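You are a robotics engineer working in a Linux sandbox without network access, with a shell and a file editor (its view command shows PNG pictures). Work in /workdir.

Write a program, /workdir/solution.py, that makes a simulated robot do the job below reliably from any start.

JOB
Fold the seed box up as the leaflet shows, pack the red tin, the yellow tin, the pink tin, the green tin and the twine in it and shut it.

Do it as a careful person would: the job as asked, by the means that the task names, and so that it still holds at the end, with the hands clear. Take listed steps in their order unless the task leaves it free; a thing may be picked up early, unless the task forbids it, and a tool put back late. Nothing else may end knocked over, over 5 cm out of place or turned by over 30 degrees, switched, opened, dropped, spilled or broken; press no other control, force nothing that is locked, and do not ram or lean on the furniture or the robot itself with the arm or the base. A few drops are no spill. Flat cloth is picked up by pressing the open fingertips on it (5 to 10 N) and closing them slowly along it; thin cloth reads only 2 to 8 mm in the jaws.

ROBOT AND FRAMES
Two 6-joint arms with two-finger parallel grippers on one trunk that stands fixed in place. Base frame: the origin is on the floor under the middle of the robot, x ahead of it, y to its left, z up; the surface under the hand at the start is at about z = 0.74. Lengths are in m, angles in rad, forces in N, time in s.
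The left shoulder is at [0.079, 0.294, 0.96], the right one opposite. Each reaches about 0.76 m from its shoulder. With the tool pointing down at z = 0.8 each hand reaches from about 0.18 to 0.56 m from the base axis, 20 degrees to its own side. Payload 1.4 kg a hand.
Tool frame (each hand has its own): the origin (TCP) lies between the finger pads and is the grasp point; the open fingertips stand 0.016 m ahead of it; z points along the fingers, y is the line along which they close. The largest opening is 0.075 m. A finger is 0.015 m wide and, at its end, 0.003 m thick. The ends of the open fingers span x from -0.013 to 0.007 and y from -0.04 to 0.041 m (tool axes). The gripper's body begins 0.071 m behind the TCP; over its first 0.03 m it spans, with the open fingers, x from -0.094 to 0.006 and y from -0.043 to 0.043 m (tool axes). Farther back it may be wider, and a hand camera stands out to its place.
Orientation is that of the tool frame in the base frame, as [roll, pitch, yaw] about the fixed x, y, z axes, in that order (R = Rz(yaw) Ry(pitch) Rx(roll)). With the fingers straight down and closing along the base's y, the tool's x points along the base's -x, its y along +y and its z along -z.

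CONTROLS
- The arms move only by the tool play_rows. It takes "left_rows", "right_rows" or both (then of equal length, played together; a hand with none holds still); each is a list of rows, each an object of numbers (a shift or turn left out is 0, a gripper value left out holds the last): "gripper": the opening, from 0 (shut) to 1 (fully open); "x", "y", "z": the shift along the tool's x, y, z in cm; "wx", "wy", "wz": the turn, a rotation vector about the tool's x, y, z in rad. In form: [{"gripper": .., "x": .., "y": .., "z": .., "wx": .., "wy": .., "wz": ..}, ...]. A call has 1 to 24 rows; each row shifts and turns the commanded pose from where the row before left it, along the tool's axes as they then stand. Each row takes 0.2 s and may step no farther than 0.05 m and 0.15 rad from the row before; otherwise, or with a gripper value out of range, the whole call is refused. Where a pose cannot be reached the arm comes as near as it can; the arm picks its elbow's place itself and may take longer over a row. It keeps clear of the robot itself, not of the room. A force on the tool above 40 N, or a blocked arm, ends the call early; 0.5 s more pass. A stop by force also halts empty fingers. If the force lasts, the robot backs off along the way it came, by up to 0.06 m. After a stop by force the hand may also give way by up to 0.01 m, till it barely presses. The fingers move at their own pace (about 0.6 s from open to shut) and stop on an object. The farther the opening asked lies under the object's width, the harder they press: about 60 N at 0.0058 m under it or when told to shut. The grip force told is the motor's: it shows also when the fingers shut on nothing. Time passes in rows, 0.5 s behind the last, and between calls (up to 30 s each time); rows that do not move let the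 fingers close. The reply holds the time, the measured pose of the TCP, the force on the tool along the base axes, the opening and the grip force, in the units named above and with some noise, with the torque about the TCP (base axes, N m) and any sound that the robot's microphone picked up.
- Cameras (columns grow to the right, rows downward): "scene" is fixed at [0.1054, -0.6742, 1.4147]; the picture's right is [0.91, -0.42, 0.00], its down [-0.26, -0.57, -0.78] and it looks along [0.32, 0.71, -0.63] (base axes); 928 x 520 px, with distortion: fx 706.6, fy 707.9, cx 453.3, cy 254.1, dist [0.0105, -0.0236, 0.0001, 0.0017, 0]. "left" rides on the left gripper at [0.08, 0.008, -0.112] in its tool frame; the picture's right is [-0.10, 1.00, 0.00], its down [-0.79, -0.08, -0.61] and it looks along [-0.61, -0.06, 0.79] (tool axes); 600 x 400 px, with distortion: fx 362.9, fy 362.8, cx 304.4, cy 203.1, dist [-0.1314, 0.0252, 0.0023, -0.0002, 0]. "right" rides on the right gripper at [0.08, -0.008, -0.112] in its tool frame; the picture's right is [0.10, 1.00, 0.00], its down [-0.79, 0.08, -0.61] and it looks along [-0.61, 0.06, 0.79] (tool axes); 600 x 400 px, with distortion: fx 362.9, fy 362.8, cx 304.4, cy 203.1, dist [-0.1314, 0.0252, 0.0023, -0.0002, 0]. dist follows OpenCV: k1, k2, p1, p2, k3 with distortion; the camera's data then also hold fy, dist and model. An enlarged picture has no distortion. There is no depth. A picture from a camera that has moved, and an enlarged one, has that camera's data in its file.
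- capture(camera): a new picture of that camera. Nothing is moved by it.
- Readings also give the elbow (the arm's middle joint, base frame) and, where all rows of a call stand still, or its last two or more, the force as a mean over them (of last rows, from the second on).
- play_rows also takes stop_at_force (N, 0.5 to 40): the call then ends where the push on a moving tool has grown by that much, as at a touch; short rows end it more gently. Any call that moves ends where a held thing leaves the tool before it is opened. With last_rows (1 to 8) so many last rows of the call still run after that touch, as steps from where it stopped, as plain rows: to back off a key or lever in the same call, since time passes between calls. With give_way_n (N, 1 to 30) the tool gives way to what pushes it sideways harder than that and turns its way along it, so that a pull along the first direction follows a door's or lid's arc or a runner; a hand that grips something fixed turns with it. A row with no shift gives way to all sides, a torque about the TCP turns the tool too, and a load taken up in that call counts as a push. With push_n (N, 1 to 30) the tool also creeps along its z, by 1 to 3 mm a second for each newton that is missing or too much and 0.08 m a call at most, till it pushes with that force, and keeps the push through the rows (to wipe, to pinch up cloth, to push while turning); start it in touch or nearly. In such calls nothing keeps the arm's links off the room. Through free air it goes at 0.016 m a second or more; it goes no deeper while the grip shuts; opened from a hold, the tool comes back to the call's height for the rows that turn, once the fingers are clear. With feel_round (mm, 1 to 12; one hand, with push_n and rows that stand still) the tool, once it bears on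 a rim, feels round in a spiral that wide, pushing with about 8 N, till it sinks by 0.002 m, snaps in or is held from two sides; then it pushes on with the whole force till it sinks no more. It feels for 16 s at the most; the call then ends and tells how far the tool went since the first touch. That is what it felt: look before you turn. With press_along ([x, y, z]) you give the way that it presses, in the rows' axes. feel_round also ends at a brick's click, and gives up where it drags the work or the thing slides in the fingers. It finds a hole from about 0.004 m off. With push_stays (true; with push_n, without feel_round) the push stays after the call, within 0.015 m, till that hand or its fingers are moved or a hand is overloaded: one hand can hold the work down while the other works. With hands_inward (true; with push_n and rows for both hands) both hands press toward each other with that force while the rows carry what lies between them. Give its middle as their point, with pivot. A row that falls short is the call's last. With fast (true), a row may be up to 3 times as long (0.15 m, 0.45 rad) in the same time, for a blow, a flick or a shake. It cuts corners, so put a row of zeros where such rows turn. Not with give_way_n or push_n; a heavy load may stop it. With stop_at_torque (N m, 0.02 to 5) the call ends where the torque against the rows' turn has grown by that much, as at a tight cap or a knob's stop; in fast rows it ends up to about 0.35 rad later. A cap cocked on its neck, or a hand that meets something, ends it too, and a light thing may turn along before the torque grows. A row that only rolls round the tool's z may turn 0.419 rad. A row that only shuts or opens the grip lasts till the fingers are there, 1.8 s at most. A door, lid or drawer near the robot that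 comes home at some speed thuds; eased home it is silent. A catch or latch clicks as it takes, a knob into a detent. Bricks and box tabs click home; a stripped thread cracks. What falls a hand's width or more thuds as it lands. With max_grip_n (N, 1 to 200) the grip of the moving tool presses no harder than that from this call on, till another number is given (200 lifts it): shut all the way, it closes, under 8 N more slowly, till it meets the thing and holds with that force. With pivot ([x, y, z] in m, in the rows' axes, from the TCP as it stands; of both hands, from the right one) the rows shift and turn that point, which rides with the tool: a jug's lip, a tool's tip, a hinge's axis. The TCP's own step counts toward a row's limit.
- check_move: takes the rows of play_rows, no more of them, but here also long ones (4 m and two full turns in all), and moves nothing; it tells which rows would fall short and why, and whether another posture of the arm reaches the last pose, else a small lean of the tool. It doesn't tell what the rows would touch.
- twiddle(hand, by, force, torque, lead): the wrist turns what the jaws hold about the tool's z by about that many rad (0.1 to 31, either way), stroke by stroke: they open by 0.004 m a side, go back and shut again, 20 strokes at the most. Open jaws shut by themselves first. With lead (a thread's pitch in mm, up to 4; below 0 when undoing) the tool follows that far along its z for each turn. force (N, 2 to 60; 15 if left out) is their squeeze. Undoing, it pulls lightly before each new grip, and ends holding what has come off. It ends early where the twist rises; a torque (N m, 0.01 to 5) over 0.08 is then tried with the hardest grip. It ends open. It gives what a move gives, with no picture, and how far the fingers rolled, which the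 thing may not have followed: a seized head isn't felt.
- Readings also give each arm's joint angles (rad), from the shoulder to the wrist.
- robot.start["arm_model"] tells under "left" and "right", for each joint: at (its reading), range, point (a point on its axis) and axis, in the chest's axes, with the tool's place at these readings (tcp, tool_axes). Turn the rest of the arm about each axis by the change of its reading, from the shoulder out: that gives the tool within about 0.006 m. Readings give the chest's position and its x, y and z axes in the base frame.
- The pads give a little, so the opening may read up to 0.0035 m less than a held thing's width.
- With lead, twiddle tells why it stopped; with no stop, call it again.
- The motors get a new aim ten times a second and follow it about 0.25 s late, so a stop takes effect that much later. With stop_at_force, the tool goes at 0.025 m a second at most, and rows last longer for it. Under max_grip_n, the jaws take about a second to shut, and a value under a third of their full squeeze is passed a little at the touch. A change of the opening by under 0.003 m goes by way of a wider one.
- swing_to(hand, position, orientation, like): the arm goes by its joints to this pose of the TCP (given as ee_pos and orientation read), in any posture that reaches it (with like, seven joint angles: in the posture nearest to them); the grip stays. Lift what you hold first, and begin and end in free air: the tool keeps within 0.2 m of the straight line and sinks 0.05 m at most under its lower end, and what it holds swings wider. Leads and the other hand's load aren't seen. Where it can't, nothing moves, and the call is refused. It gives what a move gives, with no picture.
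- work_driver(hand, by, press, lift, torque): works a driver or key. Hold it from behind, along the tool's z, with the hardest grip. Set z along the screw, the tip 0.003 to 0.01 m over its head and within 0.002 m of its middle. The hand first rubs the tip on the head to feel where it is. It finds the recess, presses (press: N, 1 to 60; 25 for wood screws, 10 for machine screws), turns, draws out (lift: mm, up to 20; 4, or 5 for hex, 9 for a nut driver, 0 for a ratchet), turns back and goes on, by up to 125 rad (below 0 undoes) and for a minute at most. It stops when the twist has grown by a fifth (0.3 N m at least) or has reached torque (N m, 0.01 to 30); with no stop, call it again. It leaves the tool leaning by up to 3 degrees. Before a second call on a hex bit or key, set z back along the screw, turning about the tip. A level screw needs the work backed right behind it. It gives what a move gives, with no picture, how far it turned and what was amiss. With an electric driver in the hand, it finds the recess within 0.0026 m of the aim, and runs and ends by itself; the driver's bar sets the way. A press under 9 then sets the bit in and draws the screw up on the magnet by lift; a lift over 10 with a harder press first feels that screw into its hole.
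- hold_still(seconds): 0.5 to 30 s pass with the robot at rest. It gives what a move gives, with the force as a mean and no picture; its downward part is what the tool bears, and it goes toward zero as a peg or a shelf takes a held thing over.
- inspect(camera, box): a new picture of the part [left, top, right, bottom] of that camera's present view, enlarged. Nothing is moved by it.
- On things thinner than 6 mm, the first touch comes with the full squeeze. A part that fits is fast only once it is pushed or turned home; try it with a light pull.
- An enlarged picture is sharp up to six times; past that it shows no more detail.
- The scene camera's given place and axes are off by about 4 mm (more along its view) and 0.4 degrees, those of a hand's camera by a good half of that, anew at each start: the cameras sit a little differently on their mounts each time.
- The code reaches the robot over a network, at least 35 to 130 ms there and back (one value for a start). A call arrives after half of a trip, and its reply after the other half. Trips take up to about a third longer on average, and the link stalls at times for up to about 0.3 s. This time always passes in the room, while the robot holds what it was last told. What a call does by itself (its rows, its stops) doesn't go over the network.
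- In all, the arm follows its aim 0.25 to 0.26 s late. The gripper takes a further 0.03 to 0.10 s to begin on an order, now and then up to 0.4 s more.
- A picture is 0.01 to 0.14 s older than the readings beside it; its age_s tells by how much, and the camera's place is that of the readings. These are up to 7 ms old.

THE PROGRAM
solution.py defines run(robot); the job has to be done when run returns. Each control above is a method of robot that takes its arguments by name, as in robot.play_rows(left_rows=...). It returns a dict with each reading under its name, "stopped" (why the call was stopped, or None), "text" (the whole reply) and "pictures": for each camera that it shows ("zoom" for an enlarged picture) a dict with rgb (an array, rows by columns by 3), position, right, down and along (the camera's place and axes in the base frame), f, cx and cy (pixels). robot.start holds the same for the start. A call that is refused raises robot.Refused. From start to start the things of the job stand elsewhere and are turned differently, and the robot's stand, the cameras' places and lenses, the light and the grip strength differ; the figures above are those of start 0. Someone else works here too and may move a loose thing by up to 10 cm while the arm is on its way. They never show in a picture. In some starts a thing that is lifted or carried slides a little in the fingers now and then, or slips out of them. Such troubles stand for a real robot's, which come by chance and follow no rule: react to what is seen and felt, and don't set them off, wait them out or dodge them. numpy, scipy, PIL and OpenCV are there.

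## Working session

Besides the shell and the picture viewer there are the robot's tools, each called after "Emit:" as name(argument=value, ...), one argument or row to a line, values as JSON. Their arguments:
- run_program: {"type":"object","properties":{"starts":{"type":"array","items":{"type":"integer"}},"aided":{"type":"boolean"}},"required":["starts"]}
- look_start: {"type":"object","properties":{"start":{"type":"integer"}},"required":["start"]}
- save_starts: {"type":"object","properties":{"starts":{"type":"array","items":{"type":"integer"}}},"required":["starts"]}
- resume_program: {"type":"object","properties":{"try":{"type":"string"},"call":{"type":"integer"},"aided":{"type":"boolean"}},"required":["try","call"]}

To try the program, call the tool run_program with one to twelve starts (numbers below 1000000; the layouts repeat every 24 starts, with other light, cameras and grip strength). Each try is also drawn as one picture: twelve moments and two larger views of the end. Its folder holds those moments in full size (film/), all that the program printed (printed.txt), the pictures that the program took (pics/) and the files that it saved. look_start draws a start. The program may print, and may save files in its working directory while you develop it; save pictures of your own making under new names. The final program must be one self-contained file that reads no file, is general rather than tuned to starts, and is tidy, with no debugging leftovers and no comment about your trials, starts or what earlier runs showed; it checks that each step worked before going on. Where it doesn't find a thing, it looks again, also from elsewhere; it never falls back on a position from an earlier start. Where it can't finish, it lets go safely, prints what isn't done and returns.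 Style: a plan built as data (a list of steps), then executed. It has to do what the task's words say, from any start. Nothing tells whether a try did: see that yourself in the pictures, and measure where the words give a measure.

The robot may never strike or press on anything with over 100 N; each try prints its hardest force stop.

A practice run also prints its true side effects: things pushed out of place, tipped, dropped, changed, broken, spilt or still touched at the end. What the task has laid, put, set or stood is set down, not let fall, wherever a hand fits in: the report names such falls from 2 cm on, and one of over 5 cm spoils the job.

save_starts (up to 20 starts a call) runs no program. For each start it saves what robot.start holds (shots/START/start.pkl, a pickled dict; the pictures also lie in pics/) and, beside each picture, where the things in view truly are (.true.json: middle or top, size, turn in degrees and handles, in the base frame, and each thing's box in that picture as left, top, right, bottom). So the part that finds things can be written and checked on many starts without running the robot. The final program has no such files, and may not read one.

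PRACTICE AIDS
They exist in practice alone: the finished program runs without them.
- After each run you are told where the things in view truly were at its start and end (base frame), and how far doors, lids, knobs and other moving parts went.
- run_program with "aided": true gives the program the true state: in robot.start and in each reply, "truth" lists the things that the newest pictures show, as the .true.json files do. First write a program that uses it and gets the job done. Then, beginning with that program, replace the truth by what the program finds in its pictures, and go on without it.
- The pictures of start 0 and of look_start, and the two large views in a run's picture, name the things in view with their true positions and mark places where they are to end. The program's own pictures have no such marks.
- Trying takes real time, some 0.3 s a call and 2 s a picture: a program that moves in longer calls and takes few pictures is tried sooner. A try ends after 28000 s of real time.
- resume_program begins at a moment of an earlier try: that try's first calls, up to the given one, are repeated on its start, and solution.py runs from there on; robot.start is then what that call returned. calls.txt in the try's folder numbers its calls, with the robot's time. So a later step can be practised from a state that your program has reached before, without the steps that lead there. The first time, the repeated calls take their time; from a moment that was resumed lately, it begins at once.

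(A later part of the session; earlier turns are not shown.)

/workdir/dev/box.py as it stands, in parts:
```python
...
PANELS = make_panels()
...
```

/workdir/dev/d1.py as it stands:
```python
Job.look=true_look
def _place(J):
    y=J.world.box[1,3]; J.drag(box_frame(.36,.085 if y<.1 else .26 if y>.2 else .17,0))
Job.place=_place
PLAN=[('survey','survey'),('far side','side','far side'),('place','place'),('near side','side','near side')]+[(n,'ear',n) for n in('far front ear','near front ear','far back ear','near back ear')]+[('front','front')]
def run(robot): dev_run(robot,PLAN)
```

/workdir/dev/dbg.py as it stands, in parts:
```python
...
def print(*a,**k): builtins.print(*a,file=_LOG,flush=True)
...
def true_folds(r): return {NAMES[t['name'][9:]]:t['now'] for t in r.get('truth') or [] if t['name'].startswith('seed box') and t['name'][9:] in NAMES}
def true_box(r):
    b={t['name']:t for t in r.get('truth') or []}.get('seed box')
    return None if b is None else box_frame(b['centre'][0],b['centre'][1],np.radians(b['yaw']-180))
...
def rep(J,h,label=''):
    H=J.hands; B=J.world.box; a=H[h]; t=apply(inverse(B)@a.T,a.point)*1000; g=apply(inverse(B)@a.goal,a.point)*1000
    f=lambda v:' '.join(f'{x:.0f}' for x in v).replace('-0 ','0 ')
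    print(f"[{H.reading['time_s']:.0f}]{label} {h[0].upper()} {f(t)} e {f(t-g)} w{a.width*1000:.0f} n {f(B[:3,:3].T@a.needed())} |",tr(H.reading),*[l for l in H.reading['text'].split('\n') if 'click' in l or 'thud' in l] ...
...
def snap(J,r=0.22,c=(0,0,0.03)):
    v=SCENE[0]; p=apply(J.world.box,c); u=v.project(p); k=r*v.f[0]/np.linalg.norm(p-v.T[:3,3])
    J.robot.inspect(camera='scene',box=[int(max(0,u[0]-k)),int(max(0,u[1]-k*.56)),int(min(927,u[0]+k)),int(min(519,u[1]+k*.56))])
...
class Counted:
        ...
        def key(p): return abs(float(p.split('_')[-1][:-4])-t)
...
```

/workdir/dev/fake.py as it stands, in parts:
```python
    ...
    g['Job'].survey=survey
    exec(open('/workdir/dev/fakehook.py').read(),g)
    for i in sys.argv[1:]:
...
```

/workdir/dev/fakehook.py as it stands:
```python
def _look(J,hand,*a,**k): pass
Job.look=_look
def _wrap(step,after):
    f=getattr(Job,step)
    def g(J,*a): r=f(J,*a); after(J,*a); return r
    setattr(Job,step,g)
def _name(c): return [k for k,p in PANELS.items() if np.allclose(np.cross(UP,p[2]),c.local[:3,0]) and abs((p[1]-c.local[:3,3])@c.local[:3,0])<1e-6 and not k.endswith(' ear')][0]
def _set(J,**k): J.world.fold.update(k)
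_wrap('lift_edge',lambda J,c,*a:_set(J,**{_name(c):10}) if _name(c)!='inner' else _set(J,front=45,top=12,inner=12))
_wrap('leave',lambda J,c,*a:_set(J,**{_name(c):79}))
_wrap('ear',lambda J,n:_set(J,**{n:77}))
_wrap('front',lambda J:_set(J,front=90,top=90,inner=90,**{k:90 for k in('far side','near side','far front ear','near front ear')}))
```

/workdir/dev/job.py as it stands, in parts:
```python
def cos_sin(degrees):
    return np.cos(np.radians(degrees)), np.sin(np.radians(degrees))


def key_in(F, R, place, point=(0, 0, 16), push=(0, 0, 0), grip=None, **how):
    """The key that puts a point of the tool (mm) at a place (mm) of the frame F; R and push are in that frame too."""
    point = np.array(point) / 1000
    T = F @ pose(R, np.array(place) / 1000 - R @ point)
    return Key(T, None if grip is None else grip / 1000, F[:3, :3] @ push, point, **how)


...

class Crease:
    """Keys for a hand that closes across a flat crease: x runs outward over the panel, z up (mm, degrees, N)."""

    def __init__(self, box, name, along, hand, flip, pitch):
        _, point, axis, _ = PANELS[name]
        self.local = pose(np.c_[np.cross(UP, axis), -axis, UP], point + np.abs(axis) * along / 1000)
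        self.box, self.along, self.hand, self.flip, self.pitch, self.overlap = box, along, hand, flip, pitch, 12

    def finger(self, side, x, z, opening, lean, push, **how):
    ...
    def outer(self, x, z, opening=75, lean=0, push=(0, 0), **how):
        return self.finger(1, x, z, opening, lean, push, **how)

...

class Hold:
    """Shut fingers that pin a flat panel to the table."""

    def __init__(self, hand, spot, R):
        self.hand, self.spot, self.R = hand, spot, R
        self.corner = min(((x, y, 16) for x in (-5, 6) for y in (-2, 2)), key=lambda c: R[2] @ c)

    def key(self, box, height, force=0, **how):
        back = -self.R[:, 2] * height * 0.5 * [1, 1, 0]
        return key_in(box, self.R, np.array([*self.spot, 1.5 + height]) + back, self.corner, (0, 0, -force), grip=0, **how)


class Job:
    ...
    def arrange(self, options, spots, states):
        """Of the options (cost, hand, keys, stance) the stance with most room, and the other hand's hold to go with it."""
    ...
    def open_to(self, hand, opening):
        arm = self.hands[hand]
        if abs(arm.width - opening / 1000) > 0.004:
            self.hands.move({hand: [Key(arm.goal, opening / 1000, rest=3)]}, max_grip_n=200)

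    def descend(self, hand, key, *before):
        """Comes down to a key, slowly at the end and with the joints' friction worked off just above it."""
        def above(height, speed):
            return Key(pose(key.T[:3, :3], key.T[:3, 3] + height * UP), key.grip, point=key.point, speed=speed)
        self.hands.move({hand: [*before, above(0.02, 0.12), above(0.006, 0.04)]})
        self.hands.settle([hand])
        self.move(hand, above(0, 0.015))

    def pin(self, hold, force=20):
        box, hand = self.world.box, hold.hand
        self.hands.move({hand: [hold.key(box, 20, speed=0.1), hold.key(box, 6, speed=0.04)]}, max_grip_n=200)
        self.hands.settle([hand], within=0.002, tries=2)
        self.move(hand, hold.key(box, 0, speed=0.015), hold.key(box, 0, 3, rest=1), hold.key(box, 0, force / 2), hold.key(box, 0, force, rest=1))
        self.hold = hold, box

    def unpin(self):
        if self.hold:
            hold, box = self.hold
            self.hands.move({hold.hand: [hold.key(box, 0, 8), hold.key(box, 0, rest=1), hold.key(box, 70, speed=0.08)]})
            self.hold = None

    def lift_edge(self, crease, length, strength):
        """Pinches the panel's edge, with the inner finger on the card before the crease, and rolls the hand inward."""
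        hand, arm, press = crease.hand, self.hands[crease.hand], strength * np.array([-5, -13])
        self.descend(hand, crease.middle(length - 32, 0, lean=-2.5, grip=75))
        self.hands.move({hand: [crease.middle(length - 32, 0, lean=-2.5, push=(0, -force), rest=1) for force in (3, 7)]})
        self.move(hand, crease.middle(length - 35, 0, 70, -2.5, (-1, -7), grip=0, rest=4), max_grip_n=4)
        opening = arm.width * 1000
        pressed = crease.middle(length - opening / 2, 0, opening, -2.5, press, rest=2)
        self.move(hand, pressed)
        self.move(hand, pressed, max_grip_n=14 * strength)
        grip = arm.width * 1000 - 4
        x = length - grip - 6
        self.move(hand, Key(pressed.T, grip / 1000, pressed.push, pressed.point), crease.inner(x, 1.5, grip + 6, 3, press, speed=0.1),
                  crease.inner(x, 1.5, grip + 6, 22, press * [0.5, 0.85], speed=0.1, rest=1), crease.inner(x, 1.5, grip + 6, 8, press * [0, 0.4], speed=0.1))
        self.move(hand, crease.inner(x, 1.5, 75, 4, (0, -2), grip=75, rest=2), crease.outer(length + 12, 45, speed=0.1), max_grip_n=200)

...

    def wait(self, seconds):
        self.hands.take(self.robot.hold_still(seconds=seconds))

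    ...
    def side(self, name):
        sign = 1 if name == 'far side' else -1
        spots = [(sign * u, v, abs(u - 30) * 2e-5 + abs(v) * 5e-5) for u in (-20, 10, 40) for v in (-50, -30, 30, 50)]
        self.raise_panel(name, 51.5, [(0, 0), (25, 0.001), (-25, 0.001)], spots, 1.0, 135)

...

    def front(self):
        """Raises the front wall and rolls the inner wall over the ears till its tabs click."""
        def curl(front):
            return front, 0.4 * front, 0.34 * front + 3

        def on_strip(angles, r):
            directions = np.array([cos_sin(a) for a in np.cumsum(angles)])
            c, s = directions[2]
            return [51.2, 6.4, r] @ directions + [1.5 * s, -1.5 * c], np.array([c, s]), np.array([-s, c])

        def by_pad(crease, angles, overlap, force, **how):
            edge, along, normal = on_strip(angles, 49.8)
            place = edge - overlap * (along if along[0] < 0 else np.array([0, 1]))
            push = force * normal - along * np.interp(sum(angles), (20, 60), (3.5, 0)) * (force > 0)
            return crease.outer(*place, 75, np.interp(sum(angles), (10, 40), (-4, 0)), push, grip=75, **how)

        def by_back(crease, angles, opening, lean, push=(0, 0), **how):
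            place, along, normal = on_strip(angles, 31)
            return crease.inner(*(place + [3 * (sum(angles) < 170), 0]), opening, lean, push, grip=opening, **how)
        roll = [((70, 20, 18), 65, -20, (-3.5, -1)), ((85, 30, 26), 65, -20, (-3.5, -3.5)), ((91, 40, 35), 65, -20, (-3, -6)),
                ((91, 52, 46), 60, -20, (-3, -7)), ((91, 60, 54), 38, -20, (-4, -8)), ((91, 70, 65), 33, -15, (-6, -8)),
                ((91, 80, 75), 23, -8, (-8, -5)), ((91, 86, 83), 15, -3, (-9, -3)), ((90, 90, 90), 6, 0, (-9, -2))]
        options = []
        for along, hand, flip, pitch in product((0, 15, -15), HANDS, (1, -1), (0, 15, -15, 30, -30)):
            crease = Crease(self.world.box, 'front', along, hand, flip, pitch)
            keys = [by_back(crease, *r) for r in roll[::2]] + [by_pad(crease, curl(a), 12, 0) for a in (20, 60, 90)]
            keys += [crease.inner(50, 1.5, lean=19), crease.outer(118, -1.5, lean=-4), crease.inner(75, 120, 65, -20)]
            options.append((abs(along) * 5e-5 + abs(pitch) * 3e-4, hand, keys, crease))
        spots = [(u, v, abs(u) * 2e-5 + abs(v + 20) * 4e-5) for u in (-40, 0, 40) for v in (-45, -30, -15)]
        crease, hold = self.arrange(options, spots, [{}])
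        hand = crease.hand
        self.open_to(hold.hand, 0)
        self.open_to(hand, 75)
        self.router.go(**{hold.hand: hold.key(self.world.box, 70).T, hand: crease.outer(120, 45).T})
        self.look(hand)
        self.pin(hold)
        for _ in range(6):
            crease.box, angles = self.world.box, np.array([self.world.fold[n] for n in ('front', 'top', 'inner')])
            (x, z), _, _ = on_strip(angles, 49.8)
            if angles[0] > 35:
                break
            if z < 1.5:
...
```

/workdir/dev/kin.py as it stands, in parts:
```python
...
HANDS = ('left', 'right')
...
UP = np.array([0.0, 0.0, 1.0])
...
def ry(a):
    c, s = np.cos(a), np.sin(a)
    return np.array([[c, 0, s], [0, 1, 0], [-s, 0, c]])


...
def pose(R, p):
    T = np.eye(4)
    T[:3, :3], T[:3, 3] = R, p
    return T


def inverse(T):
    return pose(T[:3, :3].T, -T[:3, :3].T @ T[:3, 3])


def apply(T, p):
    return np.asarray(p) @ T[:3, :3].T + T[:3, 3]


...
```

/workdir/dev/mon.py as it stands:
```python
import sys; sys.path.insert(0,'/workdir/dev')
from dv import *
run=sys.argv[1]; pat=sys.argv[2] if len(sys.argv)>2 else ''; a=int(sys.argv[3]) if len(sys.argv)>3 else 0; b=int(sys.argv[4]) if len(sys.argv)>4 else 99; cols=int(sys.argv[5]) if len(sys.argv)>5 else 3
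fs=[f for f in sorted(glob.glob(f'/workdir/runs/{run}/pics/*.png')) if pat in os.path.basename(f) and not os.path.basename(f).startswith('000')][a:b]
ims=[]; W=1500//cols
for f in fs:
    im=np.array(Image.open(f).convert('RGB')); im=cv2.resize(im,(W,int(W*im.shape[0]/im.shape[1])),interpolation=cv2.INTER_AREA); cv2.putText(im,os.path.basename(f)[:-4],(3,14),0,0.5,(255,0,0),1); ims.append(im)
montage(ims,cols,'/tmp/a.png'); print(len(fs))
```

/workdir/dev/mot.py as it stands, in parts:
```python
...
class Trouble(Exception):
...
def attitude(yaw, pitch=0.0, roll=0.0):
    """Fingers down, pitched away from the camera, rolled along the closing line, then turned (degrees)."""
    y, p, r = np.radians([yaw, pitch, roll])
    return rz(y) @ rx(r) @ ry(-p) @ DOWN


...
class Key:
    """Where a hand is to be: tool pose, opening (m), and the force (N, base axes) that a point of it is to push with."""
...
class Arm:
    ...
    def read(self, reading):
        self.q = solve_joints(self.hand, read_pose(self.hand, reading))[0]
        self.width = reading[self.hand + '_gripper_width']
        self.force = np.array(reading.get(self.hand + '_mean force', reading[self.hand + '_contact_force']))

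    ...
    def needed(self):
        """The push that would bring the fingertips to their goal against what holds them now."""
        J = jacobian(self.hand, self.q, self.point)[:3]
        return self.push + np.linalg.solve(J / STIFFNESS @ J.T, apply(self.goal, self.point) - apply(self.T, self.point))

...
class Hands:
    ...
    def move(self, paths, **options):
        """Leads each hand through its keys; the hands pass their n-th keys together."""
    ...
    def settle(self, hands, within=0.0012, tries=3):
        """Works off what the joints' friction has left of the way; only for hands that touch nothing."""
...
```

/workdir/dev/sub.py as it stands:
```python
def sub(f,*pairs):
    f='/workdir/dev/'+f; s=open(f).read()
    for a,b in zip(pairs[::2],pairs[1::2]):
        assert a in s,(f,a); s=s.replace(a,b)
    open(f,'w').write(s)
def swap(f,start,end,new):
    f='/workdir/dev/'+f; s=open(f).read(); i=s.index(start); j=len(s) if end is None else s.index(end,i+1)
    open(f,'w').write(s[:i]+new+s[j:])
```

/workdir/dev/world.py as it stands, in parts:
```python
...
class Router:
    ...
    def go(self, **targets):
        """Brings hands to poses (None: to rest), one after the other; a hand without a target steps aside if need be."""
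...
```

```bash
cd /workdir; A=1 dev/lg 025 5
```

```text
## 5
resume /workdir/runs/024_start5/ck_8_366.9.pkl 371.7
== 8 front
arrange 0.0034 {'along': 0, 'hand': 'left', 'flip': 1, 'pitch': 0, 'overlap': 12} [0, -45] [ 3.7  6.4 -6.7]
look box 364 83 1 NBE=78 NFE=77 FBE=78 NS=81
[387] R -2 -48 -2 e -2 -3 -4 w0 n 0 0 -13 | FS=80
[391] L 5 150 2 e 5 -2 2 w75 n 0 0 -1 | 
[394] L 5 151 -0 e 5 2 -0 w61 n -1 -2 -7 | 
[396] L 4 150 -1 e 4 -3 -1 w61 n 0 -5 -15 | 
[397] L 5 153 -1 e 5 -1 -1 w56 n -1 -6 -14 | 
[399] L 6 128 1 e 6 1 -1 w52 n -1 0 -6 | inner=6 top=5
[401] L 4 195 46 e 4 -1 1 w74 n 0 0 -1 | inner=0 top=0
look 
[405] L 0 151 1 e 0 -1 1 w74 n 0 0 -1 | 
[408] L -1 150 -1 e -1 1 -1 w63 n 0 -1 -7 | 
[409] L -1 149 -1 e -1 -3 -1 w63 n 0 -5 -14 | 
[410] L -1 150 -1 e -1 -2 -1 w60 n 0 -5 -15 | 
[415] L 0 125 0 e 0 2 -1 w55 n 0 0 -6 | 
[417] L -1 195 42 e -1 -1 -3 w75 n 0 0 2 | 
look 
[422] L -1 152 1 e -1 0 1 w75 n 0 0 -0 | 
[424] L -1 151 -1 e -1 2 -1 w61 n 0 -1 -7 | 
[426] L -1 152 -1 e -1 -2 -1 w58 n 0 -6 -15 | 
[427] L -1 152 -2 e -1 -1 -2 w56 n 0 -6 -14 | 
[430] L 1 130 0 e 1 4 -1 w52 n 0 -1 -6 | 
[432] L 1 198 43 e 1 2 -2 w75 n 0 -1 2 | 
look 
[436] L 2 152 4 e 2 0 4 w75 n 0 0 -3 | 
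[439] L 2 153 0 e 2 4 0 w57 n 0 -2 -7 | 
[441] L 2 152 -1 e 2 -3 -1 w56 n 0 -5 -15 | 
[442] L 2 153 -1 e 2 -2 -1 w54 n 0 -5 -15 | 
[444] L 3 129 1 e 3 0 -0 w51 n 0 0 -6 | inner=6 top=6
[446] L 1 196 48 e 1 0 3 w75 n 0 0 -2 | inner=0 top=1
look 
[451] L -3 152 1 e -3 0 1 w75 n 0 0 -0 | 
[454] L -3 151 -0 e -3 2 -0 w60 n 0 -1 -7 | 
[455] L -3 150 -1 e -3 -4 -1 w60 n 0 -5 -14 | 
[456] L -3 152 -1 e -3 -2 -1 w56 n 0 -5 -15 | 
[458] L -3 126 1 e -3 1 -1 w53 n 0 0 -6 | inner=6 top=6
[460] L 1 193 44 e 1 -3 -1 w74 n 0 0 1 | inner=0 top=1
look 
[465] L 2 151 3 e 2 -1 3 w74 n 0 0 -2 | 
[468] L 2 151 -0 e 2 2 -0 w60 n 0 -2 -7 | 
[469] L 2 150 -1 e 2 -4 -1 w60 n 0 -5 -15 | 
[470] L 2 152 -1 e 2 -2 -1 w56 n 0 -6 -15 | 
[472] L 3 128 1 e 3 2 -0 w52 n 0 0 -6 | inner=6 top=6
[474] L 0 197 47 e 0 1 2 w75 n 0 0 -1 | inner=1 top=1
look 
[477] L 0 202 19 e 0 3 34 w64 n 1 -8 -22 | 
[478] L -1 200 16 e -1 13 31 w65 n 2 -11 -22 | 
[482] L -3 77 73 e -3 -12 -12 w65 n 0 4 8 | 
[484] L -5 49 61 e -5 -9 -16 w65 n 0 5 8 | 
[484] L -8 42 42 e -8 -3 -23 w65 n 0 4 8 | 
[486] L -10 39 26 e -9 -1 -25 w60 n 1 4 8 | 
[487] L -9 40 18 e -9 -1 -25 w38 n 0 3 7 | FFE=78
[489] L -9 35 12 e -9 -12 -20 w33 n 1 3 7 | 
[490] L -6 23 14 e -6 -32 -11 w22 n 1 3 8 | FS=75
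[491] L 0 19 13 e 0 -44 -8 w15 n 1 4 9 | FS=72
[493] L 5 21 13 e 5 -47 -8 w7 n 0 3 10 | 
[495] L 5 21 13 e 5 -47 -8 w7 n 0 3 10 | 
[497] L -4 70 84 e -4 -3 -16 w30 n 1 2 9 | 
look 
-- call 307 t 500 cpu 4
```

```bash
cd /workdir; ls -d runs/*start10; for d in runs/*start10; do echo $d; cat $d/log.txt $d/printed.txt 2>/dev/null | grep -i "inner\|front" | cut -c1-210 | head -14; done
```

```text
runs/004_start10
runs/005_start10
runs/006_start10
runs/007_start10
runs/008_start10
runs/009_start10
runs/010_start10
runs/011_start10
runs/012_start10
runs/004_start10
runs/005_start10
[4] over: L tip [117.8  40.7 117.9] err [-2.2  0.7 -2.1] w 69.8 F [-2.   0.7  0. ] dq [ 0  1  6  1  1 -3] R tip [-31.1 -71.   60.6] err [-1.1 -3.   0.6] w 0.0 F [1.  0.5 0.8] dq [ 2 -7  7  6 -4  0] | box [0.392
[5] low: L tip [117.7  39.6  19.3] err [-2.3 -0.4 -0.7] w 69.8 F [-3.1  0.6  0.8] dq [-2 -4 10 -3  1 -1] R tip [-30.7 -70.9   8.8] err [-0.7 -2.9  0.8] w 0.0 F [0.6 0.4 1.3] dq [ 0 -7  7  7 -1 -2] | box [0.392,
[6] settle: L tip [119.5  40.5  21.5] err [-0.5  0.5  1.5] w 69.8 F [-2.5  0.3  0. ] dq [ 1 -3 -2  7  1  0] R tip [-29.8 -70.7   8.1] err [ 0.2 -2.7  0.1] w 0.0 F [-0.8 -0.5  0.3] dq [-2 -6  9  0  2 -3] | box [
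[6] settle: L tip [122.8  39.5  21.2] err [ 2.8 -0.5  1.2] w 69.8 F [0.2 0.2 0.3] dq [  0  -1   0 -10   0  -2] R tip [-30.1 -67.9   9.3] err [-0.1  0.1  1.3] w 0.0 F [ 0.1 -3.   0. ] dq [ 0 -4  1  2  2 -2] | bo
[7] settle: L tip [120.6  40.3  21. ] err [0.6 0.3 1. ] w 69.8 F [-0.7  0.2  1.3] dq [ 1 -2  0 -1  0  0] R tip [-30.2 -67.1   8.6] err [-0.2  0.9  0.6] w 0.0 F [-1.2 -2.6  1.2] dq [ 1 -1 -1 -2  0  1] | box [0.3
[9] hold: L tip [120.5  40.4  20.9] err [0.5 0.4 0.9] w 69.8 F [-0.  -0.5  0.1] dq [ 1 -2  1 -2  0  0] R tip [-31.7 -68.2   3.6] err [-1.7 -0.2  2.1] w 0.0 F [-1.  -2.8 10.3] dq [ 2 -5 -3 12  3  4] | box [0.392
    snap scene box [0.392, 0.127, 0.741] -19.0 tilt 0 back=0 FS=0 FFE=-0 NBE=0 NS=0 lid=-0 front=-0 FBE=0 NW=0
[11] press: L tip [66.9 58.7 -0.5] err [-3.1 -1.3 -2. ] w 0.0 F [ 1.9 -0.1  9.2] dq [  1   2   0  10 -10   1] | box [0.392, 0.127, 0.741] -19.0 tilt 0 back=0 FFE=0 FS=0 front=0 NBE=0 top=-0 NS=0 inner=-0 lid=-0
[12] lat (2, 0, -8): L tip [67.3 57.9 -0.2] err [-2.7 -2.1 -1.7] w 0.0 F [-2.2 -0.1  8.8] dq [-2  2 -1 10 -8  0] | box [0.392, 0.127, 0.741] -19.0 tilt 0 back=0 FFE=0 FS=0 front=0 NBE=0 top=-0 NS=0 inner=-0 lid
[13] lat (4, 0, -8): L tip [67.9 57.6  0.1] err [-2.1 -2.4 -1.4] w 0.0 F [-5.2 -0.   9.1] dq [-3  1  1  5 -8  1] | box [0.392, 0.127, 0.741] -19.0 tilt 0 back=0 FFE=0 FS=0 front=0 NBE=0 top=-0 NS=0 inner=-0 lid
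[14] lat (0, 0, -8): L tip [66.5 58.6 -0.5] err [-3.5 -1.4 -2. ] w 0.0 F [-0.7 -0.4  7.3] dq [-1  3 -1 13 -8  0] | box [0.392, 0.127, 0.741] -19.0 tilt 0 back=0 FFE=0 FS=0 front=0 NBE=0 top=-0 NS=0 inner=-0 lid
[15] lat (0, 2, -8): L tip [66.2 60.1 -0.5] err [-3.8  0.1 -2. ] w 0.0 F [ 1.2 -1.9  7.3] dq [ 1  3 -2 16 -3 -1] | box [0.392, 0.127, 0.741] -19.0 tilt 0 back=0 FFE=0 FS=0 front=0 NBE=0 top=-0 NS=0 inner=-0 lid
[17] lat (0, 4, -8): L tip [66.  61.3 -0.4] err [-4.   1.3 -1.9] w 0.0 F [ 0.  -3.5  7.2] dq [ 3  4 -4 19 -1  0] | box [0.392, 0.127, 0.741] -19.0 tilt 0 back=0 FFE=0 FS=0 front=0 NBE=0 top=-0 NS=0 inner=-0 lid
[18] lat (0, 0, -8): L tip [66.7 59.1 -1. ] err [-3.3 -0.9 -2.5] w 0.0 F [-1.3 -1.2  9.9] dq [ 1  4 -1 11 -9  1] | box [0.392, 0.127, 0.741] -19.0 tilt 0 back=0 FFE=0 FS=0 front=0 NBE=0 top=-0 NS=0 inner=-0 lid
runs/006_start10
runs/007_start10
runs/008_start10
runs/009_start10
runs/010_start10
runs/011_start10
runs/012_start10
```

```bash
cd /workdir/dev; cat > p3.py <<'E'
exec(open('/workdir/dev/d1.py').read())
def test(J):
    def on_strip(angles, r):
        directions = np.array([cos_sin(a) for a in np.cumsum(angles)]); c, s = directions[2]
        return [51.2, 6.4, r] @ directions + [1.5 * s, -1.5 * c], np.array([c, s]), np.array([-s, c])
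    options=[(0,'left',[c.outer(118,-1.5,lean=-4),c.outer(100,40,lean=20)],c) for c in [Crease(J.world.box,'front',0,'left',1,0)]]
    c,hold=J.arrange(options,[(0,-45,0),(-40,-45,0)],[{}]); h='left'; H=J.hands; A=H[h]; M=lambda *k,**o:H.move({h:list(k)},**o)
    J.open_to(h,75); J.router.go(**{hold.hand:hold.key(J.world.box,70).T,h:c.outer(120,45).T}); J.look(h); J.pin(hold)
    def st():
        f=true_folds(H.reading); a=[f.get(n,0) for n in('front','top','inner')]; t=apply(inverse(c.box@c.local)@A.T,A.point)*1000; e=on_strip(a,49.8)[0]
        return f"({a[0]:.0f},{a[1]:.0f},{a[2]:.0f} x{t[0]-e[0]:.1f} z{t[2]-e[1]:.1f} h{t[2]:.0f})"
    for l0,follow,F,speed in [(-4,0,4,.03),(-4,.7,5,.03),(-4,.7,8,.06),(-8,0,5,.05),(-4,.7,3,.06),(-8,.7,5,.05),(-4,.35,5,.05)]*2:
        try:
            if true_box(H.reading) is not None: c.box=true_box(H.reading)
            M(c.outer(114,15,lean=l0),c.outer(114,4,lean=l0,speed=.04)); H.settle([h])
            M(c.outer(114,-1.5,lean=l0,speed=.015),c.outer(114,-1.5,lean=l0,push=(0,-3)),c.outer(107.4,-1.5,lean=l0,push=(-2,-4),speed=.03),c.outer(107.4,-1.5,lean=l0,push=(-F-1,-4),rest=1)); out=[st()]
            def K(a):
                an=(a,.52*a,.46*a); e,al,no=on_strip(an,49.8); return c.outer(*e,75,l0+follow*sum(an),no*(.2+a*.08)-F*al,speed=speed)
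            M(K(0),K(2),K(5)); out.append(st()); M(K(8),K(11)); out.append(st())
            print('V',l0,follow,F,speed,*out)
            M(K(5),c.outer(112,6,lean=l0,speed=.05),c.outer(120,15,lean=l0))
        except Trouble as e: print('T',e); return
Job.test=test
PLAN[8]=('test','test')
E
./mk p3
```

```text
(no output)
```

Emit:
resume_program(
  try="024_start5",
  call=209,
  aided=true,
)

```text
start 5: the program ran to its end; ended at 509 s after 112 calls; force stops 0; side effects: swap box is still touched; picture: runs/026_start5/film.png
truly, at the start (base frame, m): seed box middle [0.358, 0.067, 0.741], turned 172.0 degrees; red tin middle [0.574, -0.141, 0.755], turned 143.0 degrees; seed box inside top [0.357, 0.065, 0.743], turned 172.0 degrees; yellow tin middle [0.582, -0.076, 0.755], turned 160.0 degrees; pink tin middle [0.59, -0.01, 0.755], turned 177.0 degrees; green tin middle [0.598, 0.055, 0.755], turned -166.0 degrees; twine middle [0.606, 0.121, 0.756], turned 83.0 degrees; seed box front wall middle [0.371, 0.168, 0.741], turned to -0.0 degrees (shut 90.0, open 0.0); seed box wall top middle [0.375, 0.197, 0.741], turned to -0.0 degrees (shut 90.0, open 0.0); seed box inner wall middle [0.379, 0.225, 0.741], turned to -0.0 degrees (shut 90.0, open 0.0); seed box right front ear middle [0.25, 0.185, 0.741], turned to -0.0 degrees (shut 90.0, open 0.0); red sock middle [0.314, -0.519, 0.767]; seed box left front ear middle [0.492, 0.153, 0.741], turned to -0.0 degrees (shut 90.0, open 0.0); seed box right side middle [0.237, 0.083, 0.741], turned to 0.0 degrees (shut 90.0, open 0.0); dark wooden tray middle [0.378, -0.515, 0.76], turned -90.0 degrees; seed box left side middle [0.479, 0.051, 0.741], turned to 0.0 degrees (shut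 90.0, open 0.0)
truly, at the end (base frame, m): seed box middle [0.364, 0.083, 0.741], turned -179.0 degrees; red tin middle [0.574, -0.141, 0.755], turned 143.0 degrees; seed box inside top [0.364, 0.081, 0.743], turned -179.0 degrees; yellow tin middle [0.582, -0.076, 0.755], turned 160.0 degrees; pink tin middle [0.59, -0.01, 0.755], turned 177.0 degrees; green tin middle [0.598, 0.055, 0.755], turned -166.0 degrees; twine middle [0.606, 0.121, 0.756], turned 83.0 degrees; seed box inner wall middle [0.362, 0.242, 0.743], turned to 1.1 degrees (shut 90.0, open 0.0); seed box wall top middle [0.362, 0.214, 0.742], turned to 1.0 degrees (shut 90.0, open 0.0); seed box back wall middle [0.366, -0.02, 0.741], turned to 0.1 degrees (shut 90.0, open 0.0); seed box front wall middle [0.363, 0.185, 0.742], turned to 0.2 degrees (shut 90.0, open 0.0); seed box right back ear middle [0.292, 0.002, 0.771], turned to 78.0 degrees (shut 90.0, open 0.0); seed box left back ear middle [0.439, 0.004, 0.772], turned to 77.7 degrees (shut 90.0, open 0.0); seed box right front ear middle [0.29, 0.161, 0.771], turned to 77.0 degrees (shut 90.0, open 0.0); seed box left side middle [0.465, 0.084, 0.767], turned to 79.7 degrees (shut 90.0, open 0.0); seed box left front ear middle [0.436, 0.163, 0.772], turned to 77.9 degrees (shut 90.0, open 0.0)
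truly, parts that move: seed box front wall turns from 90 (shut) to 0 (open) degrees: -0 at the start, -0 to 11.6 on the way, 0.2 at the end; seed box wall top turns from 90 (shut) to 0 (open) degrees: -0 at the start, -0 to 8.6 on the way, 1 at the end; seed box inner wall turns from 90 (shut) to 0 (open) degrees: -0 at the start, -0 to 7.8 on the way, 1.1 at the end; seed box right front ear turns from 90 (shut) to 0 (open) degrees: -0 at the start, -0 to 77.2 on the way, 77 at the end; seed box left front ear turns from 90 (shut) to 0 (open) degrees: -0 at the start, -0 to 78 on the way, 77.9 at the end; seed box right side turns from 90 (shut) to 0 (open) degrees: 0 at the start, 0 to 80.8 on the way, 80.7 at the end; seed box left side turns from 90 (shut) to 0 (open) degrees: 0 at the start, 0 to 79.8 on the way, 79.7 at the end; seed box right back ear turns from 90 (shut) to 0 (open) degrees: 78.1 at the start, 78 to 78.1 on the way, 78 at the end
```

```bash
cd /workdir; dev/lg 026 5
```

```text
## 5
resume /workdir/runs/024_start5/ck_8_366.9.pkl 371.7
== 8 test
arrange 0.0195 {'along': 0, 'hand': 'left', 'flip': 1, 'pitch': 0, 'overlap': 12} [0, -45] [ 0.   5.7 -8.2]
look box 364 83 1 NBE=78 FBE=78 NFE=77 FFE=78 NS=81
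[382] R -1 -48 -2 e -1 -3 -3 w0 n 0 0 -19 | FS=80
V -4 0 4 0.03 (-0,0,-0 x-3.3 z0.1 h-1) (6,3,2 x-2.7 z0.2 h15) (0,1,1 x-21.8 z31.2 h31)
V -4 0.7 5 0.03 (0,1,1 x-3.6 z-1.9 h-2) (5,2,2 x-3.2 z-2.1 h10) (9,6,5 x-3.5 z-2.2 h24)
V -4 0.7 8 0.06 (1,1,1 x-5.0 z-3.4 h-2) (5,4,3 x-4.3 z-4.1 h10) (10,9,8 x-4.1 z-4.4 h26)
V -8 0 5 0.05 (0,1,1 x-4.0 z-2.4 h-1) (5,3,2 x-3.5 z-2.6 h10) (10,7,6 x-3.0 z-3.2 h26)
V -4 0.7 3 0.06 (0,1,1 x-2.4 z-3.0 h-2) (6,3,2 x-2.5 z-3.4 h11) (12,7,6 x-2.5 z-3.2 h28)
V -8 0.7 5 0.05 (0,1,1 x-4.2 z-2.1 h-1) (6,3,3 x-3.3 z-2.8 h12) (11,7,6 x-3.8 z-2.7 h28)
V -4 0.35 5 0.05 (1,1,1 x-0.1 z-3.6 h-2) (5,3,2 x-3.3 z-3.9 h10) (11,7,6 x-3.4 z-4.6 h26)
V -4 0 4 0.03 (-0,1,1 x2.0 z-2.0 h-2) (5,2,2 x-3.1 z-1.9 h10) (10,6,5 x-3.1 z-2.3 h24)
V -4 0.7 5 0.03 (0,1,1 x-4.4 z-3.2 h-2) (6,3,3 x-3.6 z-3.6 h11) (10,7,6 x-3.8 z-3.7 h26)
V -4 0.7 8 0.06 (0,1,1 x-5.2 z-2.8 h-2) (5,3,3 x-4.5 z-3.5 h9) (9,8,8 x-4.6 z-3.9 h26)
V -8 0 5 0.05 (0,1,1 x-3.2 z-2.4 h-1) (5,3,2 x-4.1 z-3.1 h10) (10,7,6 x-3.5 z-2.8 h26)
V -4 0.7 3 0.06 (0,1,1 x0.4 z-3.1 h-2) (5,2,2 x-3.0 z-2.7 h10) (11,6,5 x-2.9 z-2.8 h26)
V -8 0.7 5 0.05 (1,1,1 x-4.6 z-2.9 h-1) (7,4,3 x-3.8 z-3.7 h14) (11,8,7 x-4.0 z-3.4 h29)
V -4 0.35 5 0.05 (0,1,1 x0.0 z-3.3 h-2) (5,3,2 x-3.8 z-3.1 h9) (10,6,6 x-3.9 z-3.4 h25)
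-- call 321 t 509 cpu 2
```

```bash
cd /workdir/dev; python3 - <<'E'
from sub import *
swap('job.py',"class Crease:","class Hold:",'''# What swings up with a crease: each panel, its length (mm) and its share in the bending.
STRIPS = {'front': (('front', 51.2, 1.0), ('top', 6.4, 0.47), ('inner', 49.8, 0.42)), 'flap': (('flap', 43.5, 1.0),),
          **{f'{end} {part}': ((f'{end} {part}', length, 1.0),) for end in ('far', 'near') for part, length in (('side', 51.5), ('wing', 42))}}


class Crease:
    """Keys for a hand that closes across a flat crease: x runs outward over the panel, z up (mm, degrees, N)."""

    def __init__(self, world, name, along, hand, flip, pitch):
        _, point, axis, _ = PANELS[name]
        self.local = pose(np.c_[np.cross(UP, axis), -axis, UP], point + np.abs(axis) * along / 1000)
        self.name, self.along, self.hand, self.flip, self.pitch, self.overlap = name, along, hand, flip, pitch, 12
        self.panels, lengths, shares = zip(*STRIPS[name])
        self.lengths, self.shares, self.length = np.array(lengths), np.array(shares), sum(lengths)
        self.follow(world)

    def follow(self, world):
        self.frame = world.box @ self.local
        self.rest = np.array([world.fold[panel] for panel in self.panels])

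    def finger(self, side, x, z, opening, lean, push, **how):
        R = ry(-np.radians(lean)) @ attitude(-90 * self.flip, self.pitch)
        point = (0.5 + np.clip(self.pitch, -5.5, 5.5), side * self.flip * opening / 2, 16)
        return key_in(self.frame, R, (x, 0, z), point, (push[0], 0, push[1]), **how)

    def outer(self, x, z, opening=75, lean=0, push=(0, 0), **how):
        return self.finger(1, x, z, opening, lean, push, **how)

    def middle(self, x, z, opening=75, lean=0, push=(0, 0), **how):
        return self.finger(0, x, z, opening, lean, push, **how)

    def inner(self, x, z, opening=75, lean=0, push=(0, 0), **how):
        return self.finger(-1, x, z, opening, lean, push, **how)

    def bent(self, angle):
        return self.rest + (angle - self.rest[0]) * self.shares

    def touch(self, angles, overlap=0.0):
        """Where a fingertip is that reaches this far past the edge; and the last panel's direction."""
        directions = np.array([cos_sin(a) for a in np.cumsum(angles)])
        c, s = directions[-1]
        return self.lengths @ directions + [1.5 * s, -1.5 * c] - overlap * (directions[-1] if c < 0 else np.array([0, 1])), c, s

    def arc(self, angle, force, **how):
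        """The outer pad presses square on the panel with this force; where it has little hold, it leans with the panel."""
        angles = self.bent(angle)
        (place, c, s), slope = self.touch(angles, self.overlap), angles.sum()
        lean = np.interp(slope, (self.rest.sum(), 35, 70), (-4, 10 if self.overlap < 6 else 0, 0)) if self.rest.sum() < 30 else 0
        along = np.interp(slope, (20, 60), (4.5, 0)) * (force > 0) + 0.2 * force
        opening = np.interp(slope, (40, 70), (75, 35)) if len(angles) > 1 else 75
        return self.outer(*place, opening, lean, force * np.array([-s, c]) - along * np.array([c, s]), grip=opening, **how)

    def felt(self, arm):
        """The panel's angle by the place of the outer fingertip, and the force with which that presses square on it."""
        tip = 1000 * apply(inverse(self.frame) @ arm.T, arm.point)[::2]
        angle = min(np.arange(0.0, 160), key=lambda a: np.linalg.norm((self.touch(self.bent(a), self.overlap)[0] - tip) * [1, 0.5]))
        _, c, s = self.touch(self.bent(angle))
        return angle, self.frame[:3, :3].T @ arm.needed() @ [-s, 0, c]


''')
swap('job.py',"    def lift_edge(self","    def wait(self",'''    def lift_edge(self, crease, strength):
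        """Pinches the panel's edge, with the inner finger on the card before the crease, and rolls the hand inward."""
        hand, arm, length, press = crease.hand, self.hands[crease.hand], crease.length, strength * np.array([-5, -13])
        self.descend(hand, crease.middle(length - 32, 0, lean=-2.5, grip=75))
        self.hands.move({hand: [crease.middle(length - 32, 0, lean=-2.5, push=(0, -force), rest=1) for force in (3, 7)]})
        self.move(hand, crease.middle(length - 35, 0, 70, -2.5, (-1, -7), grip=0, rest=4), max_grip_n=4)
        opening = arm.width * 1000
        pressed = crease.middle(length - opening / 2, 0, opening, -2.5, press, rest=2)
        self.move(hand, pressed)
        self.move(hand, pressed, max_grip_n=14 * strength)
        opening = arm.width * 1000 + 2
        x = length - opening
        self.move(hand, Key(pressed.T, (opening - 6) / 1000, pressed.push, pressed.point), crease.inner(x, 1.5, opening, 3, press, speed=0.1),
                  crease.inner(x, 1.5, opening, 22, press * [0.5, 0.85], speed=0.1, rest=1), crease.inner(x, 1.5, opening, 8, press * [0, 0.4], speed=0.1))
        self.move(hand, crease.inner(x, 1.5, 75, 4, (0, -2), grip=75, rest=2), crease.outer(length + 12, 45, speed=0.1), max_grip_n=200)

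    def engage(self, crease):
        """Brings the outer pad against the panel's edge, with the fingertip on the table where that edge is low."""
        (x, z), _, _ = crease.touch(crease.rest)
        height, press = (-1.5, -3) if z < 14 else (z - 12, 0)
        crease.overlap = z - height
        self.descend(crease.hand, crease.outer(x + 9, height, lean=-4, grip=75), crease.outer(x + 12, z + 30))
        self.move(crease.hand, crease.outer(x + 9, height, lean=-4, push=(0, press)), crease.outer(x, height, lean=-4, push=(-2, press), speed=0.03),
                  crease.outer(x, height, lean=-4, push=(1.3 * press - 2, press), rest=int(press < 0)))

    def bend(self, crease, peak, strength):
        """Pushes a panel over toward the peak angle, step by step, with as much force as it turns out to need."""
        hand, angle, force, pace = crease.hand, crease.rest[0], 1.5 * strength, 1 / crease.shares.sum()
        self.engage(crease)
        if angle < 20:
            self.move(hand, *[crease.arc(angle + a, f * strength, speed=0.045) for a, f in ((0.5, 0.5), (4, 1.5), (12, 3.5), (24, 5))])
            angle, force = angle + 22, 5 * strength
        for _ in range(12):
            if angle > peak - 3:
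                break
            self.move(hand, crease.arc(min(angle + 19 * pace, peak + 6), force, speed=0.06))
            before, (angle, force) = angle, crease.felt(self.hands[hand])
            force = np.clip(force, 0, 9.5 * strength)
            if angle < before + 2 and (angle > 120 or force > 9 * strength):
                break
        if angle > 100:
            self.wait(8)
        back = max(angle - 65, 0.35 * angle)
        x, z = crease.touch(crease.bent(back))[0]
        self.move(hand, *[crease.arc(a, 0, speed=0.08) for a in np.linspace(angle, back, 5)[1:]], crease.outer(x + 10, z + 35, grip=75, speed=0.1))

    def get_at(self, name, alongs, spots, keys):
        """Chooses a hand for a crease, brings it over the edge, and pins the box with the other."""
        creases = [(cost + abs(pitch) * 3e-4, Crease(self.world, name, along, hand, flip, pitch))
                   for (along, cost), hand, flip, pitch in product(alongs, HANDS, (1, -1), (0, 15, -15, 30, -30))]
        crease, hold = self.arrange([(cost, c.hand, keys(c) + [c.outer(c.length + 9, -1.5, lean=-4), c.outer(c.length + 12, 60)], c)
                                     for cost, c in creases], spots, [{name: 90}])
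        x, z = crease.touch(crease.rest)[0]
        self.open_to(hold.hand, 0)
        self.open_to(crease.hand, 75)
        self.router.go(**{hold.hand: hold.key(self.world.box, 70).T, crease.hand: crease.outer(x + 12, z + 45).T})
        self.look(crease.hand)
        self.pin(hold)
        return crease

    def raise_panel(self, name, alongs, spots, strength, enough=70):
        crease = self.get_at(name, alongs, spots, lambda c: [c.arc(a, 0) for a in (45, 90, 140)] + [c.inner(-18, 1.5, lean=22)])
        for _ in range(8):
            crease.follow(self.world)
            if crease.rest[0] > enough:
                break
            if crease.rest[0] < 2.5:
                self.lift_edge(crease, strength)
            else:
                self.bend(crease, 45 if crease.rest[0] < 7 else 135, strength)
            self.look(crease.hand)
        self.unpin()

''')
sub('job.py',"self.raise_panel(name, 51.5, [(0, 0), (25, 0.001), (-25, 0.001)], spots, 1.0, 135)","self.raise_panel(name, [(0, 0), (25, 0.001), (-25, 0.001)], spots, 1.0)")
swap('job.py',"    def front(self",None,'''    def front(self):
        """Raises the front wall and rolls the inner wall over the ears till its tabs click."""
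        def by_back(crease, angles, opening=65, lean=-20, push=(0, 0), **how):
            place = crease.touch(angles, 19)[0] + [3 * (sum(angles) < 170), 0]
            return crease.inner(*place, opening, lean, push, grip=opening, **how)
        roll = [((85, 30, 26), 65, -20, (-3.5, -3.5)), ((91, 40, 35), 65, -20, (-3, -6)),
                ((91, 52, 46), 60, -20, (-3, -7)), ((91, 60, 54), 38, -20, (-4, -8)), ((91, 70, 65), 33, -15, (-6, -8)),
                ((91, 80, 75), 23, -8, (-8, -5)), ((91, 86, 83), 15, -3, (-9, -3)), ((90, 90, 90), 6, 0, (-9, -2))]
        spots = [(u, v, abs(u) * 2e-5 + abs(v + 20) * 4e-5) for u in (-30, 0, 30) for v in (-50, -35, -20)]
        crease = self.get_at('front', [(0, 0), (15, 0.001), (-15, 0.001)], spots, lambda c: [by_back(c, *r) for r in roll[::2]] +
                             [c.arc(a, 0) for a in (20, 45, 70)] + [c.inner(110, 30, 65, -20), c.inner(110, 90, 65, -20)])
        hand = crease.hand
        for _ in range(6):
            crease.follow(self.world)
            if crease.rest[0] > 22:
                break
            self.bend(crease, 62, 0.45)
            self.look(hand)
        else:
            raise Trouble('the front wall does not rise')
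        x, z = crease.touch(crease.rest)[0]
        self.move(hand, crease.inner(x + 20, z + 25, 65, -20, grip=65), crease.inner(x + 15, z - 19, 65, -20, speed=0.1))
        self.hands.settle([hand], within=0.003, tries=1)
        rising = [crease.bent(a) for a in np.linspace(crease.rest[0], 72, 6)]
        self.move(hand, *[by_back(crease, a, push=(k * 0.7) * np.array([-np.sin(np.radians(a.sum())), np.cos(np.radians(a.sum()))]), speed=0.06) for k, a in enumerate(rising)])
        for r in roll:
            self.move(hand, by_back(crease, *r, speed=0.05, rest=2 * (sum(r[0]) > 200)), max_grip_n=30)
            if DEV and r[1] in (60, 33): snap(self, 0.15)
        self.wait(1)
        if DEV: rep(self, hand); snap(self, 0.15)
        self.move(hand, crease.middle(-3.2, 20, 30, grip=30, rest=2), crease.middle(-3.2, 100, 30, speed=0.1), max_grip_n=200)
        self.look(hand)
        self.unpin()
''')
sub('fakehook.py',"_set(J,**{_name(c):10}) if _name(c)!='inner' else _set(J,front=45,top=12,inner=12))","_set(J,**{c.name:10}))","_wrap('leave',lambda J,c,*a:_set(J,**{_name(c):79}))","_wrap('bend',lambda J,c,*a:_set(J,**{c.name:79 if c.name!='front' else 30}))")
E
./mk d1 && python3 fake.py 5 4 2>&1 | cut -c1-170 | grep -v "^--" | grep -A3 "front$\|Trace\|TROU"
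```

```text
== 8 front
arrange 0.0183 {'name': 'front', 'along': 0, 'hand': 'left', 'flip': 1, 'pitch': 0, 'overlap': 12, 'length': 107.4} [0, -50] [ 0.   5.7 -8.2]
#### start 4
== 0 survey
--
== 8 front
arrange 0.0183 {'name': 'front', 'along': 0, 'hand': 'left', 'flip': 1, 'pitch': 0, 'overlap': 12, 'length': 107.4} [0, -50] [ 0.   5.7 -8.2]
```

Emit:
resume_program(
  try="024_start5",
  call=209,
  aided=true,
)

```text
start 5: the program ran to its end; ended at 438 s after 53 calls; force stops 0; side effects: none; picture: runs/027_start5/film.png
truly, at the start (base frame, m): seed box middle [0.358, 0.067, 0.741], turned 172.0 degrees; red tin middle [0.574, -0.141, 0.755], turned 143.0 degrees; seed box inside top [0.357, 0.065, 0.743], turned 172.0 degrees; yellow tin middle [0.582, -0.076, 0.755], turned 160.0 degrees; pink tin middle [0.59, -0.01, 0.755], turned 177.0 degrees; green tin middle [0.598, 0.055, 0.755], turned -166.0 degrees; twine middle [0.606, 0.121, 0.756], turned 83.0 degrees; seed box front wall middle [0.371, 0.168, 0.741], turned to -0.0 degrees (shut 90.0, open 0.0); seed box wall top middle [0.375, 0.197, 0.741], turned to -0.0 degrees (shut 90.0, open 0.0); seed box inner wall middle [0.379, 0.225, 0.741], turned to -0.0 degrees (shut 90.0, open 0.0); seed box right front ear middle [0.25, 0.185, 0.741], turned to -0.0 degrees (shut 90.0, open 0.0); red sock middle [0.314, -0.519, 0.767]; seed box left front ear middle [0.492, 0.153, 0.741], turned to -0.0 degrees (shut 90.0, open 0.0); seed box right side middle [0.237, 0.083, 0.741], turned to 0.0 degrees (shut 90.0, open 0.0); dark wooden tray middle [0.378, -0.515, 0.76], turned -90.0 degrees; seed box left side middle [0.479, 0.051, 0.741], turned to 0.0 degrees (shut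 90.0, open 0.0)
truly, at the end (base frame, m): seed box middle [0.364, 0.083, 0.741], turned -179.0 degrees; red tin middle [0.574, -0.141, 0.755], turned 143.0 degrees; seed box inside top [0.364, 0.081, 0.743], turned -179.0 degrees; yellow tin middle [0.582, -0.076, 0.755], turned 160.0 degrees; pink tin middle [0.59, -0.01, 0.755], turned 177.0 degrees; green tin middle [0.598, 0.055, 0.755], turned -166.0 degrees; twine middle [0.606, 0.121, 0.756], turned 83.0 degrees; seed box inner wall middle [0.363, 0.176, 0.819], turned to 1.4 degrees (shut 90.0, open 0.0); seed box wall top middle [0.363, 0.181, 0.791], turned to 32.9 degrees (shut 90.0, open 0.0); seed box back wall middle [0.366, -0.02, 0.742], turned to 0.1 degrees (shut 90.0, open 0.0); seed box front wall middle [0.363, 0.17, 0.765], turned to 64.8 degrees (shut 90.0, open 0.0); seed box right back ear middle [0.289, 0.002, 0.774], turned to 78.1 degrees (shut 90.0, open 0.0); seed box left back ear middle [0.442, 0.005, 0.774], turned to 77.8 degrees (shut 90.0, open 0.0); seed box left front ear middle [0.438, 0.162, 0.774], turned to 81.0 degrees (shut 90.0, open 0.0); seed box right front ear middle [0.287, 0.159, 0.774], turned to 81.0 degrees (shut 90.0, open 0.0); seed box right side middle [0.261, 0.081, 0.766], turned to 74.2 degrees (shut 90.0, open 0.0)
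truly, parts that move: seed box front wall turns from 90 (shut) to 0 (open) degrees: -0 at the start, -0 to 99.1 on the way, 64.8 at the end; seed box wall top turns from 90 (shut) to 0 (open) degrees: -0 at the start, -0.9 to 59.5 on the way, 32.9 at the end; seed box inner wall turns from 90 (shut) to 0 (open) degrees: -0 at the start, -0.5 to 12.4 on the way, 1.4 at the end; seed box right front ear turns from 90 (shut) to 0 (open) degrees: -0 at the start, -0 to 135.5 on the way, 81 at the end; seed box left front ear turns from 90 (shut) to 0 (open) degrees: -0 at the start, -0 to 135 on the way, 81 at the end; seed box right side turns from 90 (shut) to 0 (open) degrees: 0 at the start, 0 to 80.8 on the way, 74.2 at the end; seed box left side turns from 90 (shut) to 0 (open) degrees: 0 at the start, 0 to 79.8 on the way, 76.2 at the end; seed box right back ear turns from 90 (shut) to 0 (open) degrees: 78.1 at the start, 78.1 to 78.1 on the way, 78.1 at the end
```

```bash
cd /workdir; A=1 dev/lg 027 5; python3 dev/mon.py 027_start5 zoom 0 3 3
```

```text
## 5
resume /workdir/runs/024_start5/ck_8_366.9.pkl 371.7
== 8 front
arrange 0.0183 {'name': 'front', 'along': 0, 'hand': 'left', 'flip': 1, 'pitch': 0, 'overlap': 12, 'length': 107.4} [0, -50] [ 0.   5.7 -8.2]
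look box 364 83 1 NBE=78 FBE=78 NFE=77 FFE=78 NS=81
[383] R -2 -54 -1 e -2 -4 -3 w0 n 0 1 -20 | 
[388] L 4 193 1 e 4 0 3 w75 n 0 0 -2 | 
[390] L 2 180 -1 e 2 -4 0 w75 n 0 -5 -3 | 
[392] L 5 153 61 e 5 -11 2 w67 n 0 -1 -2 | front=3
[393] L 3 140 78 e 3 -10 4 w48 n 0 0 -2 | 
[394] L 1 117 95 e 1 0 2 w35 n 0 0 -1 | FS=80
[395] L 1 92 99 e 0 0 2 w35 n 0 0 -1 | 
[396] L 1 66 96 e 1 -1 2 w35 n 0 0 -1 | 
[399] L 2 175 96 e 2 -1 4 w74 n 0 0 -2 | 
look 
[404] L -1 193 -1 e -1 0 0 w74 n 0 0 -0 | 
[406] L -1 186 -2 e -1 2 -1 w75 n 0 -6 -3 | 
[408] L -1 163 54 e -1 1 -4 w65 n 0 -3 3 | inner=8 top=9 front=26
[409] L -1 149 70 e -1 2 -3 w46 n 0 -3 3 | inner=10 top=11 front=36
[410] L -1 127 85 e -1 0 0 w35 n 0 -4 -0 | inner=11 top=12 front=50 NFE=79 NS=79
[411] L 0 101 89 e 0 -3 -4 w35 n 0 -3 1 | inner=9 top=10 front=67 NFE=83 FFE=83 NS=77
[412] L 0 77 89 e 0 -1 -4 w35 n 0 -2 0 | inner=6 top=7 front=84 NFE=88 FFE=88
[415] L -1 181 85 e -1 1 -3 w75 n 0 0 2 | inner=1 top=1 front=39 FS=76 NFE=77
look 
[417] L -2 176 46 e -2 2 -4 w65 n 0 0 2 | 
[421] L -1 84 87 e -1 -5 1 w65 n 0 -2 -0 | inner=3 top=4 front=84 NFE=88 NS=75
[422] L -1 61 76 e -1 3 -1 w65 n 0 -4 -4 | top=13 inner=10 front=96 NFE=114 FFE=113
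[423] L -1 46 63 e -1 1 -2 w65 n 0 -3 -5 | top=48 inner=12 front=98 FFE=123 NFE=125 NS=73
[424] L -1 44 60 e -1 4 9 w60 n 0 -7 -13 | top=51 FFE=126 NFE=129
[425] L -1 43 58 e -1 2 16 w38 n 1 -8 -17 | top=53 FFE=128
[426] L -1 42 58 e -1 -5 25 w33 n 1 -10 -21 | top=54 front=99 FFE=130 NFE=131
[428] L 0 41 57 e 0 -14 33 w22 n 1 -10 -21 | top=56 inner=11 FFE=132 NFE=133
[429] L 0 41 57 e 0 -22 36 w15 n 1 -9 -20 | inner=9 top=58 FFE=133
[431] L 0 41 57 e 0 -28 36 w5 n 1 -7 -19 | FFE=134 NFE=135
[433] L 0 41 57 e 0 -28 36 w5 n 1 -7 -18 | NS=74
[435] L 0 75 100 e 0 1 -0 w31 n 0 0 0 | inner=1 top=33 front=65 NFE=82 FFE=81
look 
-- call 262 t 438 cpu 1
3
```

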